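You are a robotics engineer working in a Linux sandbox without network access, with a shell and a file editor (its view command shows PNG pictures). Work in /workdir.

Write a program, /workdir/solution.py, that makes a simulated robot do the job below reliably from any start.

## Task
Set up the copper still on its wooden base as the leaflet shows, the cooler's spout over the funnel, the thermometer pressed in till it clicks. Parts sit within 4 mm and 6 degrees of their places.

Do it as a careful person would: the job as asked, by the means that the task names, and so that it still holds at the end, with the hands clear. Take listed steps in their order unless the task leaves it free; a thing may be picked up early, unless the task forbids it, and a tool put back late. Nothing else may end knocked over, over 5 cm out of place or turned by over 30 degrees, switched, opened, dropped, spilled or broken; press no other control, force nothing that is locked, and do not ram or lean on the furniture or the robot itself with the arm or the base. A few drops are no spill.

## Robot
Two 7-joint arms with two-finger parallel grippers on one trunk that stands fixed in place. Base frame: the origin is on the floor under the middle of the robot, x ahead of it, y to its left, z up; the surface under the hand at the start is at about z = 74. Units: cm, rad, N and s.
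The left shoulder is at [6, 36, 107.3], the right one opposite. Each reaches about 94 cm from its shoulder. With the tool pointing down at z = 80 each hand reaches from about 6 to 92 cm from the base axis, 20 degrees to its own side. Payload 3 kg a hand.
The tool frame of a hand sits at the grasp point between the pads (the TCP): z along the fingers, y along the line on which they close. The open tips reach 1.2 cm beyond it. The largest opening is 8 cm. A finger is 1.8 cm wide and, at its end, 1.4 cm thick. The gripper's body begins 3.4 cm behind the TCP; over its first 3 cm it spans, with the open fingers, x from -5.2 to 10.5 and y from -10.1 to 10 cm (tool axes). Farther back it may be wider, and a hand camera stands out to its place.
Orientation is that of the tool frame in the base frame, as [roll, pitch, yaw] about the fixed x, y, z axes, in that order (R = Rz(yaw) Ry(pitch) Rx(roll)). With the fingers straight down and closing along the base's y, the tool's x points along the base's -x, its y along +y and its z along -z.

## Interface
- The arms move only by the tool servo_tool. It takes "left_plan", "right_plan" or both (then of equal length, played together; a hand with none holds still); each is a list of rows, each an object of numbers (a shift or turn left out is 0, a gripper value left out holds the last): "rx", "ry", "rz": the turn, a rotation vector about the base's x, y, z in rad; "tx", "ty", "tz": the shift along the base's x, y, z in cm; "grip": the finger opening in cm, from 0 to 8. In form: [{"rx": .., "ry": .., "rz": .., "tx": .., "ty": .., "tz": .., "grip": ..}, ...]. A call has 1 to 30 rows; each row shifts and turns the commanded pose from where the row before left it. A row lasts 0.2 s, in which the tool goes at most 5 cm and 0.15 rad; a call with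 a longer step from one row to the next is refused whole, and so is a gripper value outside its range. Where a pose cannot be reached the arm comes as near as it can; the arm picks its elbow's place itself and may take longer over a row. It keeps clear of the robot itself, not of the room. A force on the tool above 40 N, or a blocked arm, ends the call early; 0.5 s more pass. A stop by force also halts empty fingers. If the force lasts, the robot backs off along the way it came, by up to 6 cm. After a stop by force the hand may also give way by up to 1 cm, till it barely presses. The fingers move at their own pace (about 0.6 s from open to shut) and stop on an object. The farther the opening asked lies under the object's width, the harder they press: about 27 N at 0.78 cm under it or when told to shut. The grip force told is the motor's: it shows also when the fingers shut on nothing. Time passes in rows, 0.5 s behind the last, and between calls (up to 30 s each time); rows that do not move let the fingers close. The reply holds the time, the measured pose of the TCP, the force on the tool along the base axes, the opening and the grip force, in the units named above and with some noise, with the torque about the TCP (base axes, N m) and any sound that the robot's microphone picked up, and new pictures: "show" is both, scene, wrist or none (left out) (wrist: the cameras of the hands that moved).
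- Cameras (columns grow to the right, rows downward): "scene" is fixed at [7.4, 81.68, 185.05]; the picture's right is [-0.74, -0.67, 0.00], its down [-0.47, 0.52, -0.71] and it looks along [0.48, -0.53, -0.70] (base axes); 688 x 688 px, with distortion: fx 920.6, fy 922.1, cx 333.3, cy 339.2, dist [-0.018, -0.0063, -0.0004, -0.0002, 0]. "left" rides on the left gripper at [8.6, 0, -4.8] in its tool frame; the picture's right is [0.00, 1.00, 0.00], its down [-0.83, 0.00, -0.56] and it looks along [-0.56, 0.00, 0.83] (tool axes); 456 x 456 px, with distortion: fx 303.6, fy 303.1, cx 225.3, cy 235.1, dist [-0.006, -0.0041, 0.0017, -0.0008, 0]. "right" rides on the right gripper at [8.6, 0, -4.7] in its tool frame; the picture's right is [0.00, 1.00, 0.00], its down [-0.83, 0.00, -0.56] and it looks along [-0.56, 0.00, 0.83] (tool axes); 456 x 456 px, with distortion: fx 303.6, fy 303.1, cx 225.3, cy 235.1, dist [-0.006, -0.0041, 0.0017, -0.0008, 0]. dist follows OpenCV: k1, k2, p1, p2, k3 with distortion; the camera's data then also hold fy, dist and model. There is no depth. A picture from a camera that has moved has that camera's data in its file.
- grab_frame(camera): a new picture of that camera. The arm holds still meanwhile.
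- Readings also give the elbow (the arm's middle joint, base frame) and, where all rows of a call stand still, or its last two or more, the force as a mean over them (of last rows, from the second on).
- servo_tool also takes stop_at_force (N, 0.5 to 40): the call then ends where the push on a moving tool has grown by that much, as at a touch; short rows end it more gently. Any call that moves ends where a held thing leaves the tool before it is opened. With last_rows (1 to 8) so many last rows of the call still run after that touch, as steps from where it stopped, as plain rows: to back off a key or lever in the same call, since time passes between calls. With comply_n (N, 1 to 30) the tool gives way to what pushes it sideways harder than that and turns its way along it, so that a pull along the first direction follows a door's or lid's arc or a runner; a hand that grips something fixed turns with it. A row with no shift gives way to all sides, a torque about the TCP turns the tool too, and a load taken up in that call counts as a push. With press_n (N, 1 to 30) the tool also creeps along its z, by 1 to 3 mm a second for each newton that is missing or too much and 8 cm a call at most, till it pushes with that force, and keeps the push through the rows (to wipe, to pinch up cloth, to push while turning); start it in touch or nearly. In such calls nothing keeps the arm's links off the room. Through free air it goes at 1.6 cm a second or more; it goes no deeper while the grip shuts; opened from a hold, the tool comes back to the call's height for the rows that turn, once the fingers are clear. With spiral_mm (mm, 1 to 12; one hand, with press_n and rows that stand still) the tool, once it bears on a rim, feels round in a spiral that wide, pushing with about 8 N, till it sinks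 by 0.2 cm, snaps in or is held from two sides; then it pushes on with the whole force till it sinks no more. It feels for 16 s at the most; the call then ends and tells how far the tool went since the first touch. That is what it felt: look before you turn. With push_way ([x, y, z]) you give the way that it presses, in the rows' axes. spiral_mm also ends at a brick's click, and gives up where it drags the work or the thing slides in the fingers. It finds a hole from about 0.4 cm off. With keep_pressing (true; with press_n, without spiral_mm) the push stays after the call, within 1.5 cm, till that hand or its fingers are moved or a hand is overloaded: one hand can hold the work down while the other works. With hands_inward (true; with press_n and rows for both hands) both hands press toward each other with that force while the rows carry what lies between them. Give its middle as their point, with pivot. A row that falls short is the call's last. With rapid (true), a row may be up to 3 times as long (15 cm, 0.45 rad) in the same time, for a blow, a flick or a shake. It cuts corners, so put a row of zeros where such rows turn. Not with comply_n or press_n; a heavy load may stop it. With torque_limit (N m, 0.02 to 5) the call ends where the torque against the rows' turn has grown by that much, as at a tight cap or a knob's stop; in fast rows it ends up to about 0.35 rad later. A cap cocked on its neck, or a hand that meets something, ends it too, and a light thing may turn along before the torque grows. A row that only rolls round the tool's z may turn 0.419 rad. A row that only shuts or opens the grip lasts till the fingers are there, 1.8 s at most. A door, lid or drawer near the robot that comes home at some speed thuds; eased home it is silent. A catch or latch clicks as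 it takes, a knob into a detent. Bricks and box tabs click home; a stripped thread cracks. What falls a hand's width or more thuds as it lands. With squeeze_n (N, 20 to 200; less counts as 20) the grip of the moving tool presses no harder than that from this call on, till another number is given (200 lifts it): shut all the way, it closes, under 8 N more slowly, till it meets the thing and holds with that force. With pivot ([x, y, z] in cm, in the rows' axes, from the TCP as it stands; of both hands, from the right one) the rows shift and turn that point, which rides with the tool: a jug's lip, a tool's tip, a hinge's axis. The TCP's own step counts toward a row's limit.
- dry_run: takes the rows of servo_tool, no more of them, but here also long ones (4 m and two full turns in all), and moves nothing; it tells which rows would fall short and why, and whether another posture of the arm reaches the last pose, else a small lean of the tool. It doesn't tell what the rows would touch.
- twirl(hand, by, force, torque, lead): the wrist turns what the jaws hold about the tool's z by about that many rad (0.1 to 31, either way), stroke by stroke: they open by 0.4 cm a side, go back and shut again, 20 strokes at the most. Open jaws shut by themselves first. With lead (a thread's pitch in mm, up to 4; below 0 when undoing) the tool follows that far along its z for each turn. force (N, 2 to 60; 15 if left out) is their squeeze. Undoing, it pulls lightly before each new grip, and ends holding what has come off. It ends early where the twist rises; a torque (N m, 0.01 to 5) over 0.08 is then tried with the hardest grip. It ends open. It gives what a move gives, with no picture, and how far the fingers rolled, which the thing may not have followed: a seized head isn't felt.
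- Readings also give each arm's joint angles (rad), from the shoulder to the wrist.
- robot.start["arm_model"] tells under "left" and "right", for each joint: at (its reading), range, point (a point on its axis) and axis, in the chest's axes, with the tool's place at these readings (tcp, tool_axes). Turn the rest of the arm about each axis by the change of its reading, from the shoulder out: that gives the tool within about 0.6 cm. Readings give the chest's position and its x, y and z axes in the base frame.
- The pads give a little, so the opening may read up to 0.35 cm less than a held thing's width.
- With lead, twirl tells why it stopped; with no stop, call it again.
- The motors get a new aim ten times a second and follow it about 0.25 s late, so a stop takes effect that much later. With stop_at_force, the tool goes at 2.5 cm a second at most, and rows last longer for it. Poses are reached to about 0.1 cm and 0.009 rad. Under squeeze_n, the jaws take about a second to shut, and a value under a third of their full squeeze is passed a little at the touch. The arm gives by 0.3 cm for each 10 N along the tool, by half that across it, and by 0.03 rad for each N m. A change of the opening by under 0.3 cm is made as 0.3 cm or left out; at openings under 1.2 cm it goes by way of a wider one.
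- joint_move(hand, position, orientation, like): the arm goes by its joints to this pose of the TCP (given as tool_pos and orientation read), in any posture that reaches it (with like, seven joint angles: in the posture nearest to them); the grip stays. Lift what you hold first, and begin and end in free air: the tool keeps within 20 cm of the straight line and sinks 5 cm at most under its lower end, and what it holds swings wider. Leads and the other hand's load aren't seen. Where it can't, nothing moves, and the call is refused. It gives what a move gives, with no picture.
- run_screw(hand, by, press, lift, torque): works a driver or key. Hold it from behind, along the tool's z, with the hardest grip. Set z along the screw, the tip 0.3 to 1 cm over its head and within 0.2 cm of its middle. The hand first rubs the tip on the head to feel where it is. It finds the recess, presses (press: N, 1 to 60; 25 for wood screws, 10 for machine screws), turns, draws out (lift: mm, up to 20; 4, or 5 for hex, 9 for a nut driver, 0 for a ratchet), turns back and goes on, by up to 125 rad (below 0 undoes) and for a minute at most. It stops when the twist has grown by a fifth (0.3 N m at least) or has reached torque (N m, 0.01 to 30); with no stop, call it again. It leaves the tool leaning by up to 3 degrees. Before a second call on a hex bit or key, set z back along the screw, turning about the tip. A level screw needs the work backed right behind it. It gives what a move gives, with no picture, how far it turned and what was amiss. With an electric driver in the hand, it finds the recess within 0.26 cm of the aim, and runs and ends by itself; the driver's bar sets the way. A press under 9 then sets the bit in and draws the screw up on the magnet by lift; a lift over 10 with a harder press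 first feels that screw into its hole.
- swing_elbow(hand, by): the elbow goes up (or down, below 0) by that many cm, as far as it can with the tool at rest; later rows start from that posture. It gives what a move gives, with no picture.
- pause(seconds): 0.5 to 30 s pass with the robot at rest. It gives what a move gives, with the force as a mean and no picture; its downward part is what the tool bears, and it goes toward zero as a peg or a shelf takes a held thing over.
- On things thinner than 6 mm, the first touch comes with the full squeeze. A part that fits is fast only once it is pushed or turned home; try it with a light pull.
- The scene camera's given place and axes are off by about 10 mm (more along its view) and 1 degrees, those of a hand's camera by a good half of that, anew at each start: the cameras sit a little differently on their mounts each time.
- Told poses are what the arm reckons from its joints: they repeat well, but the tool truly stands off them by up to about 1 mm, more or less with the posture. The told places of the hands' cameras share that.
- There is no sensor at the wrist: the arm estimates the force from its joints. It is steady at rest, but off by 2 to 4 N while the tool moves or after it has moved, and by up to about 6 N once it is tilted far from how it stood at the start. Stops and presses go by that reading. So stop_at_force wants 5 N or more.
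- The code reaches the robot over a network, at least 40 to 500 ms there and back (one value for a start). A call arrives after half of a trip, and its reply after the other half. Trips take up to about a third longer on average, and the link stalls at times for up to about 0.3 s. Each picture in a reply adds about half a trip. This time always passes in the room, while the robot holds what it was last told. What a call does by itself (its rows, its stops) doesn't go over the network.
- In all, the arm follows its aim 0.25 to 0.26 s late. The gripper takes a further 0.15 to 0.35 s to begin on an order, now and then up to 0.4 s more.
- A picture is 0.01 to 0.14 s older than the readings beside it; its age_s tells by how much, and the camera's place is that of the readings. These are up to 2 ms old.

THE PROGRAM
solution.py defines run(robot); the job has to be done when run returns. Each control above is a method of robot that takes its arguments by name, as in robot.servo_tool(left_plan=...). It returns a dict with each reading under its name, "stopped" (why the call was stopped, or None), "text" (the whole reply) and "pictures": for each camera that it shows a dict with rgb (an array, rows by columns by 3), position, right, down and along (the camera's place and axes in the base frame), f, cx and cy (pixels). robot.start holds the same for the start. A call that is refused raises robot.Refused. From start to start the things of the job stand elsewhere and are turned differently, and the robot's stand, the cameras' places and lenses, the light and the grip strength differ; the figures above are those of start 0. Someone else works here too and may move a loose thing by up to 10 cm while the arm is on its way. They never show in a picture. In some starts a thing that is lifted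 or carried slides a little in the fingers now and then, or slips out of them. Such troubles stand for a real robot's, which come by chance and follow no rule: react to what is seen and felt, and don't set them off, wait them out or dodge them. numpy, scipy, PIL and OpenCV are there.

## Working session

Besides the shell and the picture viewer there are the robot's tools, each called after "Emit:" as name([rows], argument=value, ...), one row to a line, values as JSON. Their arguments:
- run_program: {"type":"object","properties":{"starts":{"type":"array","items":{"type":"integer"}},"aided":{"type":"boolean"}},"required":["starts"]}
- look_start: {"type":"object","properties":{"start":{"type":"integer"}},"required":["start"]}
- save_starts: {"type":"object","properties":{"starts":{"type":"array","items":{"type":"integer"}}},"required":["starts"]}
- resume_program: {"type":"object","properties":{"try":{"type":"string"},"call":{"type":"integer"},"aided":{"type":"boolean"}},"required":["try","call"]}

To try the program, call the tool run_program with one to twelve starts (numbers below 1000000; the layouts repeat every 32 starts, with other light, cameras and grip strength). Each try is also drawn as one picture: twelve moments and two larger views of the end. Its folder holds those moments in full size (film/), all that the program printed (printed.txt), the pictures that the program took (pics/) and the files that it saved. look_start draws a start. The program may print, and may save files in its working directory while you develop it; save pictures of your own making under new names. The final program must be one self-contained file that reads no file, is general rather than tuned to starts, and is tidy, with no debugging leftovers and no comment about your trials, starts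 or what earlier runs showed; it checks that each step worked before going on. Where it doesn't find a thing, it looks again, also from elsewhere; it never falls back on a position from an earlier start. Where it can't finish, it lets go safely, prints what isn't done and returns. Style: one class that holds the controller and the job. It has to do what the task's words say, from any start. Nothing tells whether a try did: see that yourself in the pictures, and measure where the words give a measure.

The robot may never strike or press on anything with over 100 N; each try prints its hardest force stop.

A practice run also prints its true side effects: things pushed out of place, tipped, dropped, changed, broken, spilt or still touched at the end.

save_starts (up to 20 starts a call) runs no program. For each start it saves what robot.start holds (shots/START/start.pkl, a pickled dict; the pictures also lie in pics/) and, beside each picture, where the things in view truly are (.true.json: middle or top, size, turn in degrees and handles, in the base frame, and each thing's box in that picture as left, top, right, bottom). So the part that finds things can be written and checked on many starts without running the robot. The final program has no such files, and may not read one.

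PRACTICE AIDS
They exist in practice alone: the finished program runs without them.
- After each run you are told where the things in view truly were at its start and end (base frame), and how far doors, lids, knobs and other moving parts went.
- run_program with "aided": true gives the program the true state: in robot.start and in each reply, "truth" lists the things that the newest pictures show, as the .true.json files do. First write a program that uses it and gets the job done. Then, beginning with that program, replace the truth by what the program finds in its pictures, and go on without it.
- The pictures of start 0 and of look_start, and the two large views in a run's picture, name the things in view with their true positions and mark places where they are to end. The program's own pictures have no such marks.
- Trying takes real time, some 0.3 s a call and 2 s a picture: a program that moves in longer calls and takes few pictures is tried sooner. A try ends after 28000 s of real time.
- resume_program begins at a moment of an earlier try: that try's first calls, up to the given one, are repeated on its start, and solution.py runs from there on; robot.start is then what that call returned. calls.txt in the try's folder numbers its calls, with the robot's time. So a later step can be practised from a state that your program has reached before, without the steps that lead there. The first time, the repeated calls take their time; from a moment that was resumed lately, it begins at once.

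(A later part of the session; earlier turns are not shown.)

```bash
cd /workdir && sed -n 420,960p solution.py
```

```text
def blend(hand, start, goal, stride):
    """Poses from one to another, half a row apart, between which the wrist doesn't have to roll past its stop."""
    ends = []
    for T in (start, goal):
        swing = unit(np.cross([0, 0, -1], T[:3, 2])) * lean(T @ DOWN)
        middle = bearing(hand, T[:3, 3]) - SIDE[hand] * ROLL_MIDDLE
        ends.append(np.r_[T[:3, 3], swing, middle + wrap(heading(pose(turn=-swing) @ T @ DOWN) - middle)])
    change = ends[1] - ends[0]
    rows = int(max(np.linalg.norm(change[:2]) / stride, np.linalg.norm(change[3:]) / 0.13)) + 1
    return np.array([pose(x[:3], x[3:6]) @ spin(x[6]) @ DOWN for x in np.linspace(*ends, 2 * rows + 1)])


def grips_round(frame, width, wall, lying, tilts, lifts=(0,), handicap=0):
    """Grips that close across the z axis of a frame, or on a wall round it, with the pads reaching 1.2 cm below
    its origin. A lift draws the pads off the axis, so that they stay clear of the table."""
    tilt, lift, side = lattice(tilts, (0,) if wall else lifts, list({wall, -wall})).T
    points = np.c_[-lift * np.sin(tilt), side, 1.2 * (np.abs(np.cos(tilt)) - 1) + 0.9 * np.abs(np.sin(tilt))]
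    tools = np.array([tool_pose(point, 0, angle) for point, angle in zip(points, tilt)])
    turns = np.array([frame @ spin(upper_side(lying @ frame) + k * np.pi / 18) for k in range(36)])
    awkward = handicap + 8 * lift ** 2 + (0.5 if handicap else 3) * tilt ** 2
    return Record(tools=(turns[:, None] @ tools).reshape(-1, 4, 4), awkward=np.tile(awkward, 36), width=width)


def grips_for(name, lying):
    """Families of grips on a part that lies so: the tool's poses in the part's frame, and how awkward each is."""
    part, tilts, lifts = STEPS[name], np.arange(-2.6, 2.61, 0.1), (0, 0.25, 0.45, 0.65, 0.85)
    if name == "pipe":
        roll, pitch = lattice(np.arange(-0.7, 0.71, 0.1), np.arange(0, 0.61, 0.1)).T
        arch = pose((-1, 0, part.grip), (0, 0.115, 0))
        tools = np.array([arch @ pose(turn=(a, 0, 0)) @ tool_pose((0, 0, 0), np.pi, b) for a, b in zip(roll, pitch)])
        yield Record(tools=tools, awkward=2 * roll ** 2 + 2 * pitch ** 2, width=part.width)
    else:
        hold = pose((0, 0, part.grip)), part.width, part.wall
        yield grips_round(*hold, lying, np.arange(0, 1.0, 0.08))
        yield grips_round(*hold, lying, tilts, lifts, handicap=10)
    for rank, hold in enumerate(OTHER_HOLDS.get(name, ())):
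        yield grips_round(*hold, lying, tilts, lifts, handicap=10 + 5 * rank)


class GiveUp(Exception):
    """The job can't be finished."""


class Slipped(Exception):
    """The part has left the fingers."""
# ---------------------------------------------------------------- pictures

DIRECTIONS = 8                  # of the edges that a search tells apart
TRUST = 0.1                     # the weight of one point of an outline in a fit
EDGY, PAINTED = 0.08, 0.06      # the least edges and colour that make a place worth a search


def camera_pose(picture):
    T = pose(picture["position"])
    T[:3, :3] = Rotation.from_matrix(np.array([picture[k] for k in ("right", "down", "along")]).T).as_matrix()
    return T


def make_view(picture):
    """An undistorted picture with its colour gradients."""
    lens = np.array([[picture["f"], 0, picture["cx"]], [0, picture.get("fy", picture["f"]), picture["cy"]], [0, 0, 1]])
    distortion = np.array(picture.get("dist", np.zeros(5)), float)
    rgb = cv2.undistort(np.ascontiguousarray(picture["rgb"]), lens, distortion)
    lab = cv2.cvtColor(rgb.astype(np.float32) / 255, cv2.COLOR_RGB2Lab) * np.float32([1, 1.3, 1.3])
    lab = cv2.GaussianBlur(lab, (0, 0), 0.7)
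    gx, gy = cv2.Scharr(lab, -1, 1, 0, scale=1 / 32), cv2.Scharr(lab, -1, 0, 1, scale=1 / 32)
    return Record(rgb=rgb, focal=np.diag(lens)[:2], centre=lens[:2, 2], size=np.array(rgb.shape[1::-1]), gx=gx, gy=gy)


def project(view, points):
    return points[..., :2] / np.maximum(points[..., 2:], 0.1) * view.focal + view.centre


def pixel_index(view, x, y, z):
    """Where points fall in the flattened picture; those outside of it fall on its border."""
    column, row = (np.int32(np.clip(u / z * focal + centre + 0.5, 0, size - 1))
                   for u, focal, centre, size in zip((x, y), *np.float32([view.focal, view.centre, view.size])))
    return row * view.size[0] + column


def inside(view, pixels):
    return ((pixels > 4) & (pixels < view.size - 5)).all(-1)


def sample(image, pixels):
    """The image at a 2-D array of pixels."""
    return cv2.remap(image, pixels.astype(np.float32), None, cv2.INTER_LINEAR)


def unhidden(points, bodies):
    """Which points no body hides; the points and the (shape, pose) pairs are in the camera's frame."""
    clear = np.ones(len(points), bool)
    if not len(points):
        return clear
    rays = points[:, :2] / points[:, 2:]
    for shape, T in bodies:
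        middle = apply(T, shape.middle)
        nearest = np.clip(points @ middle / (points ** 2).sum(1), 0, 1)[:, None] * points
        behind = np.flatnonzero(clear & (np.linalg.norm(nearest - middle, axis=1) < shape.radius + 0.3))
        if not len(behind):
            continue
        facing = ((inverse(T)[:3, 3] - shape.faces[:, 0]) * shape.normals).sum(1) > 1e-3
        faces = apply(T, shape.faces[facing])
        flat = faces[..., :2] / np.maximum(faces[..., 2:], 1e-3)
        faces = faces[(flat.max(1) > rays[behind].min(0)).all(1) & (flat.min(1) < rays[behind].max(0)).all(1)]
        dual = np.cross(faces[:, [1, 2, 0]], faces[:, [2, 0, 1]])
        dual /= (dual[:, 0] * faces[:, 0]).sum(1)[:, None, None] + 1e-12
        u, v, w = np.einsum("fki,pi->kfp", dual.astype(np.float32), points[behind].astype(np.float32), optimize=True)
        clear[behind] = ~((u > 0) & (v > 0) & (w > 0) & (u + v + w > 1 + 0.15 / points[behind, 2])).any(0)
    return clear


def contour(view, shape, T, spacing):
    """Evenly spaced points on the silhouette and creases of a shape that is posed in the camera's frame, and the
    normals of these lines in the picture."""
    to_eye = inverse(T)[:3, 3] - shape.start
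    front1, front2 = (to_eye * shape.side1).sum(1) > 0, (to_eye * shape.side2).sum(1) > 0
    drawn = np.flatnonzero((front1 != front2) | (shape.sharp & front1))
    a, b = apply(T, shape.start[drawn]), apply(T, shape.end[drawn])
    stroke = project(view, b) - project(view, a)
    length = np.linalg.norm(stroke, axis=1) * (np.minimum(a[:, 2], b[:, 2]) > 1.5)
    total = np.cumsum(length)
    marks = np.arange(spacing / 2, length.sum() - 1e-6, spacing)
    edge = np.searchsorted(total, marks)
    points = b[edge] + ((total[edge] - marks) / length[edge])[:, None] * (a - b)[edge]
    return points, unit(stroke[edge])[:, ::-1] * [1, -1]


def showing(view, points, normals, T, screens):
    """The part of a contour that is in the picture and not hidden, with its points in the frame T."""
    keep = np.flatnonzero(inside(view, project(view, points)))
    keep = keep[unhidden(points[keep], screens)]
    return Record(points=apply(inverse(T), points[keep]), pixels=project(view, points[keep]), normals=normals[keep])


def edge_merit(gx, gy, normals):
    """How strong a colour gradient is along the normals, and how much (0 to 1) it looks like an edge across them."""
    nx, ny = normals[..., :1], normals[..., 1:]
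    across = np.linalg.norm(gx * nx + gy * ny, axis=-1)
    merit = np.maximum(across - 1.5 * np.linalg.norm(gx * ny - gy * nx, axis=-1) - 0.4, 0)
    return across, merit / (merit + 2)


def edge_strength(view, pixels, normals, smear=(0,)):
    normals = normals.astype(np.float32)
    gx, gy = (np.mean([sample(g, pixels + shift * normals[..., ::-1] * [1, -1]) for shift in smear], axis=0)
              for g in (view.gx, view.gy))
    return edge_merit(gx, gy, normals)


def match(view, line, reach):
    """For each point of an outline: the offset along its normal to the likeliest edge, and that edge's merit."""
    offsets = np.arange(-reach - 0.5, reach + 0.51, 0.5)
    normals = line.normals[:, None]
    strength, merit = edge_strength(view, line.pixels[:, None] + offsets[:, None] * normals, normals, (-1.2, 0, 1.2))
    before, here, after = strength[:, :-2], strength[:, 1:-1], strength[:, 2:]
    merit = merit[:, 1:-1] * (here >= before) * (here > after)
    best = np.arange(len(merit)), (merit * np.exp(-(offsets[1:-1] / reach) ** 2)).argmax(1)
    fraction = (before[best] - after[best]) / np.minimum(before[best] - 2 * here[best] + after[best], -1e-6)
    return offsets[1:-1][best[1]] + 0.25 * np.clip(fraction, -1, 1), merit[best]


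def paint_maps(view, white):
    """How much (0 to 1) each pixel looks like each paint, given the table's colour in this picture."""
    colour = np.log(cv2.GaussianBlur(view.rgb.astype(np.float32), (0, 0), 0.8) + 4) - white
    tone = np.dstack([colour[..., 0] - colour[..., 1], colour[..., 2] - colour[..., 1], colour.mean(-1)])
    return {paint: np.float32((1 + (((tone - mean) / spread) ** 2).sum(-1) / 8) ** -3)
            for paint, (mean, spread) in COLOURS.items()}


def edge_maps(view):
    """For each direction: how much an edge that runs across it passes near a pixel, less the clutter there."""
    maps = []
    for angle in np.arange(DIRECTIONS) * np.pi / DIRECTIONS:
        merit = edge_merit(view.gx, view.gy, np.float32([np.cos(angle), np.sin(angle)]))[1]
        maps.append(cv2.GaussianBlur(cv2.dilate(merit, np.ones((5, 5))), (0, 0), 1.0))
    return maps - np.mean(maps, axis=0)


def probes(view, shape, T):
    """Points of a shape, posed in the camera's frame, and for each the cue (edge direction or paint) due there."""
    points, normals = contour(view, shape, T, spacing=2.5 + 0.6 * shape.radius)
    direction = np.round(np.arctan2(normals[:, 1], normals[:, 0]) * DIRECTIONS / np.pi).astype(int) % DIRECTIONS
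    spots = apply(T, shape.spots[:80])
    facing = (shape.spot_normals[:80] @ T[:3, :3].T * unit(spots)).sum(1) < -0.3
    paint = DIRECTIONS + np.searchsorted(list(COLOURS), shape.spot_paints[:80][facing])
    return np.r_[points, spots[facing]], np.r_[direction, paint]


class StillBuilder:
    """The controller and the job."""

    def __init__(self, robot):
        self.robot = robot
        self.now = dict(robot.start)
        self.camera = {hand: inverse(self.tool(hand)) @ camera_pose(robot.start["pictures"][hand]) for hand in OTHER}
        self.mount = {hand: np.eye(4) for hand in OTHER}    # how each camera sits off its told place
        self.at = {}                                        # the pose of each thing found so far
        self.leaflet = np.zeros((1, 3))                     # points that fence the leaflet off
        self.held = None                                    # the part in the fingers
        self.disturbed = set()                              # parts that may have fallen or left their rack
        self.done = []                                      # parts seen on their seats

    # ------------------------------------------------------------ moving

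    def tool(self, hand):
        T = pose(self.now[hand + "_tool_pos"])
        T[:3, :3] = Rotation.from_euler("xyz", self.now[hand + "_orientation"]).as_matrix()
        return T

    def opening(self, hand):
        return self.now[hand + "_gripper_width"]

    def servo(self, hand, rows, **options):
        """Plays the rows; tells whether all of them ran. Raises Slipped if the held part is lost."""
        reply = self.robot.servo_tool(**{hand + "_plan": rows}, **options)
        self.now.update(reply)
        if self.held:
            self.at[self.held.name] = self.tool(hand) @ self.held.grip
            if abs(self.opening(hand) - self.held.width) > 0.25 or "left the tool" in reply["text"]:
                raise Slipped
        return not reply["stopped"] and "out of reach" not in reply["text"]

    def move(self, hand, *goals, stride=4.0, grip=None, **options):
        """Goes through the goals in straight lines, halting at corners; tells whether the hand got there."""
        rows, way = [], np.zeros(3)
        for start, goal in zip((self.tool(hand), *goals), goals):
            shift, turn = difference(start, goal)
            count = int(np.ceil(max(np.linalg.norm(shift) / stride, np.linalg.norm(turn) / 0.14, 0.01)))
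            row = dict(zip(("tx", "ty", "tz", "rx", "ry", "rz"), map(float, np.r_[shift, turn] / count)))
            corner = np.linalg.norm(way) > 0.8 and unit(way) @ unit(shift) < 0.5
            rows, way = rows + [{}] * int(corner) + [row] * count, shift / count
        rows.append({})
        if grip is not None:
            rows[0] = dict(rows[0], grip=float(grip))
        while rows and self.servo(hand, rows[:30], **options):
            rows = rows[30:]
        return self.near(hand, goals[-1])

    def near(self, hand, goal):
        shift, turn = difference(self.tool(hand), goal)
        return np.linalg.norm(shift) < 0.5 and np.linalg.norm(turn) < 0.05

    def set_grip(self, hand, opening, **options):
        self.servo(hand, [{"grip": float(opening)}], **options)

    def obstacles(self, but=()):
        points = [apply(T, SHAPES[name].spots) for name, T in self.at.items() if name not in but]
        return cKDTree(np.concatenate([self.leaflet, *points]))

    def travel(self, hand, goal, grip=None):
        """Goes up, across and down to the goal, clear of everything. A load is carried no higher than need be."""
        start, stride = self.tool(hand), 3.0 if self.held else 4.5
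        balls = np.r_[hand_balls(self.opening(hand)), finger_balls(grip or self.opening(hand))]
        if self.held:
            spots = apply(self.held.grip, SHAPES[self.held.name].spots[:300])
            balls = np.r_[balls, np.c_[spots, np.full(len(spots), 0.2)]]
        way = blend(hand, start, goal, 0.98 * stride)
        levels = (start[2, 3] if self.held else max(start[2, 3], goal[2, 3])) + np.arange(0, 36, 1.5)
        tools = np.tile(way, (len(levels), 1, 1, 1))
        tools[..., 2, 3] = levels[:, None]
        tools = reachable(hand, tools)
        gaps = clearance(tools.reshape(-1, 4, 4), balls, self.obstacles(but=[self.held.name] if self.held else []))
        blocked = gaps.reshape(len(levels), -1)[:-1] < 1.6
        needed = (blocked * np.arange(1, len(levels))[:, None]).max(0)
        needed = np.maximum.accumulate(maximum_filter1d(needed, 7)) if self.held else np.full(len(way), needed.max())
        goals = tools[needed, np.arange(len(way))][::2]
        return self.move(hand, *goals[int(needed[0] == 0):], goal, stride=stride, grip=grip)

    def park(self, hand):
        rest = tool_pose((48, 42 * SIDE[hand], TABLE + 30))
        if not self.near(hand, rest):
            self.travel(hand, rest, grip=8)

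    def observe(self, hand, point, distance, yaw=0.0, tilt=0.0):
        """Takes a picture of the point, from that distance or as near to it as there is room for the hand."""
        self.park(OTHER[hand])
        T = tool_pose((0, 0, 0), yaw, tilt)
        tools = reachable(hand, np.array([pose(point - apply(T @ self.camera[hand], (0, 0, distance + more))) @ T
< truncated lines 282-297 >
...or turn in (0, np.pi)]
        view.slack = np.eye(4)
        return view

    def from_camera(self, view):
        """What takes the base frame into the view's camera frame."""
        return inverse(view.told @ self.mount[view.hand] @ view.slack)

    def screens(self, view, but=()):
        """The bodies that may hide something in this view, in the camera's frame."""
        into = self.from_camera(view)
        things = [(SHAPES[name], T) for name, T in self.at.items() if name not in but]
        return [(shape, into @ T) for shape, T in view.robot + things]

    def trace(self, view, name, spacing=4.0):
        """What shows of a thing's outline. Of the part in the hand it is the one seen when it was taken."""
        T, screens = self.from_camera(view) @ self.at[name], self.screens(view, [name])
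        if self.held and self.held.name == name:
            return showing(view, apply(T, self.held.outline.points), self.held.outline.normals, T, screens)
        shape = SOCKET if name == "coil" and name in self.done else SHAPES[name]
        return showing(view, *contour(view, shape, T, spacing), T, [*screens, (shape, T)])

    def paints(self, view):
        """The view's paint maps; the bare table top serves as its white."""
        if view.paints is None:
            top = lattice(*(np.arange(low + 6, high - 4, 1.5) for low, high in WORK_AREA), TABLE)
            top = apply(self.from_camera(view), top)
            top = top[inside(view, project(view, top))]
            top = top[unhidden(top, self.screens(view))]
            image = np.log(view.rgb.astype(np.float32) + 4)
            colours = sample(image, project(view, top)[:, None])[:, 0] if len(top) > 20 else image.reshape(-1, 3)
            grey = np.ptp(colours, axis=1) < max(0.22, np.percentile(np.ptp(colours, axis=1), 10))
            view.paints = paint_maps(view, np.median(colours[grey], axis=0))
        return view.paints

    def evidence(self, views, name):
        """How well the views bear out a thing's pose: its share of outline on edges, the match of its colours,
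        and the length of outline in view (in samples)."""
        hits, colours = [], []
        shape = SHAPES[name]
        for view in views:
            line = self.trace(view, name)
            if len(line.pixels) < 8:
                continue
            offset, merit = match(view, line, 1.5)
            hits.append((np.abs(offset) < 1.2) & (merit > 0.15))
            T = self.from_camera(view) @ self.at[name]
            spots = apply(T, shape.spots[:500])
            facing = (shape.spot_normals[:500] @ T[:3, :3].T * unit(spots)).sum(1) < -0.25
            seen = np.flatnonzero(facing & inside(view, project(view, spots)))
            seen = seen[unhidden(spots[seen], self.screens(view))]
            for paint in set(shape.spot_paints[seen]):
                pixels = project(view, spots[seen[shape.spot_paints[seen] == paint]])
                colours.append(sample(self.paints(view)[paint], pixels[:, None])[:, 0])
        if not colours:
            return Record(edges=0.0, colour=0.0, count=0)
        hits = np.concatenate(hits)
        colour = np.average([each.mean() for each in colours], weights=np.sqrt([len(each) for each in colours]))
        return Record(edges=hits.mean(), colour=colour, count=len(hits))

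    def scan(self, views, names, frame, *axes):
        """Moves the things together, on a grid of shifts and turns in `frame`, to where their outlines fit best."""
        grid = lattice(*axes)
        moves = np.tile(np.eye(4), (len(grid), 1, 1))
        moves[:, :3, :3], moves[:, :3, 3] = Rotation.from_rotvec(grid[:, 3:]).as_matrix(), grid[:, :3]
        moves = frame @ moves @ inverse(frame)
        score = -1e-3 * np.abs(grid).sum(1)
        for view in views:
            for name in names:
                line = self.trace(view, name, spacing=7)
                some = slice(0, None, len(line.points) // 160 + 1)
                points = apply(self.at[name], line.points[some])
                for k in range(0, len(grid) if len(points) else 0, 500):
                    into = self.from_camera(view) @ moves[k:k + 500]
                    pixels = project(view, points @ into[:, :3, :3].transpose(0, 2, 1) + into[:, None, :3, 3])
                    score[k:k + 500] += edge_strength(view, pixels, line.normals[None, some])[1].sum(1) * some.step
        for name in names:
            self.at[name] = moves[score.argmax()] @ self.at[name]

    def fit(self, views, freedom, reaches=(3, 2, 1.5), mount=0.0):
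        """Robust least squares of outlines against edges. `freedom` gives for each thing a frame and how far
        (six standard deviations) it may shift and turn in it; `mount` lets the camera's mounting change, too."""
        names, hand = list(freedom), views[0].hand
        cameras = np.outer([0.03 * (len(views) > 1)] * len(views) + [mount], [1, 1, 1, 0.02, 0.02, 0.02])
        spread = np.r_[[freedom[name][1] for name in names], cameras].ravel() + 1e-5
        before, mounted = {name: self.at[name] for name in names}, self.mount[hand]
        total = np.zeros(len(spread))
        for view in views:
            view.slack = np.eye(4)
        for reach in reaches:
            slopes, offsets, merits = [np.zeros((0, len(spread)))], [[]], [[]]
            for j, view in enumerate(views):
                into = self.from_camera(view)
                for i, name in enumerate(names):
                    line = self.trace(view, name)
                    if len(line.points) < 5:
                        continue
                    points = apply(into @ self.at[name], line.points)
                    pull = line.normals * view.focal / points[:, 2:]
                    pull = np.c_[pull, -(pull * points[:, :2]).sum(1) / points[:, 2]]
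                    frame = into @ freedom[name][0]
                    own = pull @ frame[:3, :3]
                    slope = np.zeros((len(points), len(spread) // 6, 6))
                    slope[:, i] = np.c_[own, np.cross(apply(inverse(frame), points), own)]
                    slope[:, len(names) + j] = slope[:, -1] = -np.c_[pull, np.cross(points, pull)]
                    slopes.append(slope.reshape(len(points), -1))
                    offset, merit = match(view, line, reach)
                    offsets.append(offset)
                    merits.append(merit)
            slope, offset, merit = np.concatenate(slopes) * spread, np.concatenate(offsets), np.concatenate(merits)
            change = np.zeros(len(spread))
            for _ in range(6):
                weight = TRUST * merit / (1 + ((offset - slope @ change) / (0.3 * reach)) ** 2)
                change = np.linalg.solve(slope.T * weight @ slope + np.eye(len(spread)),
                                         slope.T @ (weight * offset) - total / spread)
            total += change * spread
            steps = [pose(x[:3], x[3:]) for x in total.reshape(-1, 6)]
            for name, moved in zip(names, steps):
                self.at[name] = freedom[name][0] @ moved @ inverse(freedom[name][0]) @ before[name]
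            for view, moved in zip(views, steps[len(names):]):
                view.slack = moved
            self.mount[hand] = mounted @ steps[-1]

    def standing(self, name, shift=1.0):
        """The freedom of a thing that stays on what it rests on."""
        return pose(self.at[name][:3, 3]), (shift, shift, 0, 0, 0, 0.2 * (name in KEYED or lean(self.at[name]) > 0.1))

    def snap_to(self, views, names, span, pitch=0.2, turn=0.0):
        """Finds things that stand together within `span` and `turn` of where they are thought to be."""
        shifts = np.arange(-span, span + 1e-6, pitch)
        turns = np.arange(-turn, turn + 1e-6, pitch / SHAPES[names[0]].radius) if turn else 0
        self.scan(views, names, pose(self.at[names[0]][:3, 3]), shifts, shifts, 0, 0, 0, turns)
        self.fit(views, {name: self.standing(name) for name in names})

    def find_turn(self, views, name):
        """Finds which way a round thing with a spout, posts or a winding is turned."""
        if name not in ("cooler", "stove", "coil"):
            return
        start, scores = self.at[name], {}
        for turn in np.arange(0, 2 * np.pi / KEYED[name], 0.07):
            scores[turn] = 0
            for view in views:
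                T = self.from_camera(view) @ start @ spin(turn)
                line = showing(view, *contour(view, SHAPES[name], T, 2.5), T, [(SHAPES[name], T)])
                if len(line.pixels):
                    scores[turn] += (edge_strength(view, line.pixels[None], line.normals[None])[1] - 0.2).sum()
        self.at[name] = start @ spin(max(scores, key=scores.get))

    def cues(self, view, bare):
        """A stack of maps, one for each edge direction and each paint, blank where known things are, but for their
        plain faces of the paints in `bare`; the last map tells where it isn't blank."""
        taken = np.ones(view.rgb.shape[:2], np.uint8)
        taken[2:-2, 2:-2] = 0
        screens = self.screens(view)
        for shape, T in screens:
            facing = ((inverse(T)[:3, 3] - shape.faces[:, 0]) * shape.normals).sum(1) > 0
            faces = apply(T, shape.faces[facing & ~np.isin(shape.paints, list(bare))])
            for corners in project(view, faces[faces[..., 2].min(1) > 1]).round().astype(np.int32):
                cv2.fillConvexPoly(taken, corners, 1)
            if shape.paints[0] in bare:
                column, row = showing(view, *contour(view, shape, T, 2), T, screens).pixels.round().astype(int).T
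                taken[row, column] = 1
        free = 1 - cv2.dilate(taken, np.ones((5, 5)))
        if view.edges is None:
            view.edges = edge_maps(view)
        return np.array([*view.edges, *self.paints(view).values(), np.ones_like(free)], np.float32) * free

    def candidates(self, views, members, turns, grid, count, bare=""):
        """Of these turns at these places, the poses in which edges and colours suit a group of (name, relative pose)
        best."""
        cues, first = [self.cues(view, bare) for view in views], SHAPES[members[0][0]]
        main = DIRECTIONS + np.argmax([(first.spot_paints == paint).sum() for paint in COLOURS])
        signs = np.zeros((3, len(grid)))
        for view, maps in zip(views, cues):
            pixels = project(view, apply(self.from_camera(view), grid + [0, 0, 2]))[:, None]
            for sign, image in zip(signs, (maps[:DIRECTIONS].max(0), maps[main], maps[-1])):
                sign += sample(cv2.blur(image, (int(9 * first.radius),) * 2), pixels)[:, 0]
        grid = grid[(signs[:2] > np.outer((EDGY, PAINTED), signs[2] + 0.1)).all(0)]
        tiles = np.floor((grid - grid.min(0, initial=np.inf)) / 12) @ [1, 100, 0]
        sums = np.zeros((4, len(turns), len(grid)), np.float32)
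        for view, maps in zip(views, cues):
            into = self.from_camera(view)
            places = apply(into, grid)
            for tile in set(tiles[inside(view, project(view, places))]):
                cells = np.flatnonzero(tiles == tile)
                shifts, middle = np.float32(places[cells] - places[cells].mean(0)), into @ pose(grid[cells].mean(0))
                for k, turn in enumerate(turns):
                    points, kinds = map(np.concatenate, zip(*(
                        probes(view, SHAPES[name], middle @ turn @ T) for name, T in members)))
                    index = pixel_index(view, *(np.float32(points).T[..., None] + shifts.T[:, None]))
                    sorts = np.float32([kinds < DIRECTIONS, kinds >= DIRECTIONS])
                    sums[:, k, cells] += np.r_[sorts @ maps.take(index + kinds[:, None] * maps[0].size),
                                               sorts @ maps[-1].take(index)]
        edges, colour = sums[:2] / (sums[2:] + 25)
        score, found = np.maximum(edges, 0) * (np.minimum(colour, 0.5) + 0.05), []
        while len(found) < count and score.max(initial=0) > 0.02:
            k, best = np.unravel_index(score.argmax(), score.shape)
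            found.append(pose(grid[best]) @ turns[k])
            alike = np.linalg.norm((turns - turns[k])[:, :3, :3], axis=(1, 2)) < 0.7
            score[np.ix_(alike, np.linalg.norm(grid - grid[best], axis=1) < 2)] = 0
        return found

    def search(self, views, name):
        """Looks for a standing thing, with what it holds, all over the table; tells whether it was found."""
        members = {name: np.eye(4)}
        members.update((each, T) for each, T in RACKS.get(name, {}).items() if each not in self.disturbed)
        known, best, places = self.at, 0.4, {}
        others = self.at = {each: T for each, T in known.items() if each not in members}
        swept = name in ("base", *RACKS)
        turns = np.array([spin(yaw) for yaw in np.arange(0, 2 * np.pi, 1 / SHAPES[name].radius if swept else 7)])
        grid = lattice(*(np.arange(*ends, 0.6) for ends in WORK_AREA), TABLE)
        for T in self.candidates(views, list(members.items()), turns, grid, count=3):
            self.at = {**others, **{each: T @ relative for each, relative in members.items()}}
            self.snap_to(views, list(members), span=0.8, turn=0.08 * swept)
            for each in members:
                self.find_turn(views, each)
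            self.fit(views, {each: self.standing(each) for each in members})
            proof = [self.evidence(views, each) for each in members]
            score = np.mean([p.edges * min(p.colour / 0.4, 1) * min(p.count / 40, 1) for p in proof])
            if score > best:
                best, places = score, self.at
        self.at = places or known
        return bool(places)

    def tumbling(self, name):
        """The freedom of a thing that may lie anyhow."""
        middle = self.at[name] @ pose(SHAPES[name].middle)
        return middle, (1, 1, 1, 0.2, 0.2, 0.2 * (name in KEYED))

    def locate(self, views, name, point, guesses=()):
        """Looks for a part that may lie anyhow near the point, or as guessed; tells whether it was found."""
        known, trials, span = self.at, [], np.arange(-9, 9.1, 0.6)
        self.at = {each: T for each, T in known.items() if each != name}
        grid = point + lattice(span, span, (0, 0.6, 1.3, 2, 2.9))
        for T in [*guesses, *self.candidates(views, [(name, np.eye(4))], any_way_up(name), grid, count=20, bare="do")]:
            self.at[name] = T
            self.fit(views, {name: self.tumbling(name)}, reaches=(6, 5, 4, 3, 2))
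            self.find_turn(views, name)
            self.fit(views, {name: self.tumbling(name)}, reaches=(3, 2, 1.5))
            proof = self.evidence(views, name)
            if proof.edges * min(proof.colour / 0.2, proof.count / 100, 1) > 0.5:
                trials.append(((proof.edges - 0.3) * proof.colour * np.sqrt(proof.count), self.at[name]))
        self.at = known
        if trials:
            self.at[name] = max(trials, key=lambda trial: trial[0])[1]
```

```bash
cd /workdir/runs && ls 027_start62 027_start62/film | head -40; for d in 027_start*; do echo "$d pause=$(grep -c pause $d/calls.txt) click=$(grep -ci click $d/calls.txt) printed=$(wc -c < $d/printed.txt)"; done; tail -15 027_start62/calls.txt | cut -c1-200
```

```text
027_start62:
calls.txt
film
film.png
pics
printed.txt
solution.py

027_start62/film:
00_0s.png
01_32s.png
02_57s.png
03_79s.png
04_105s.png
05_134s.png
06_170s.png
07_218s.png
08_273s.png
09_321s.png
10_398s.png
11_487s.png
027_start62 pause=0 click=0 printed=0
027_start63 pause=0 click=0 printed=0
027_start64 pause=0 click=0 printed=0
027_start65 pause=0 click=0 printed=0
027_start66 pause=0 click=0 printed=0
027_start67 pause=0 click=0 printed=0
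027_start68 pause=1 click=0 printed=0
027_start69 pause=0 click=0 printed=0
027_start70 pause=0 click=0 printed=0
027_start71 pause=0 click=0 printed=0
259 462.8 s servo_tool
260 464.2 s servo_tool
261 465.6 s servo_tool
262 467.1 s servo_tool
263 468.5 s servo_tool
264 469.7 s servo_tool
265 471.7 s servo_tool
266 473.1 s servo_tool
267 473.5 s grab_frame
268 476.2 s servo_tool
269 476.5 s grab_frame
270 479.7 s servo_tool
271 483.1 s servo_tool
272 483.4 s grab_frame
273 487.1 s servo_tool
```

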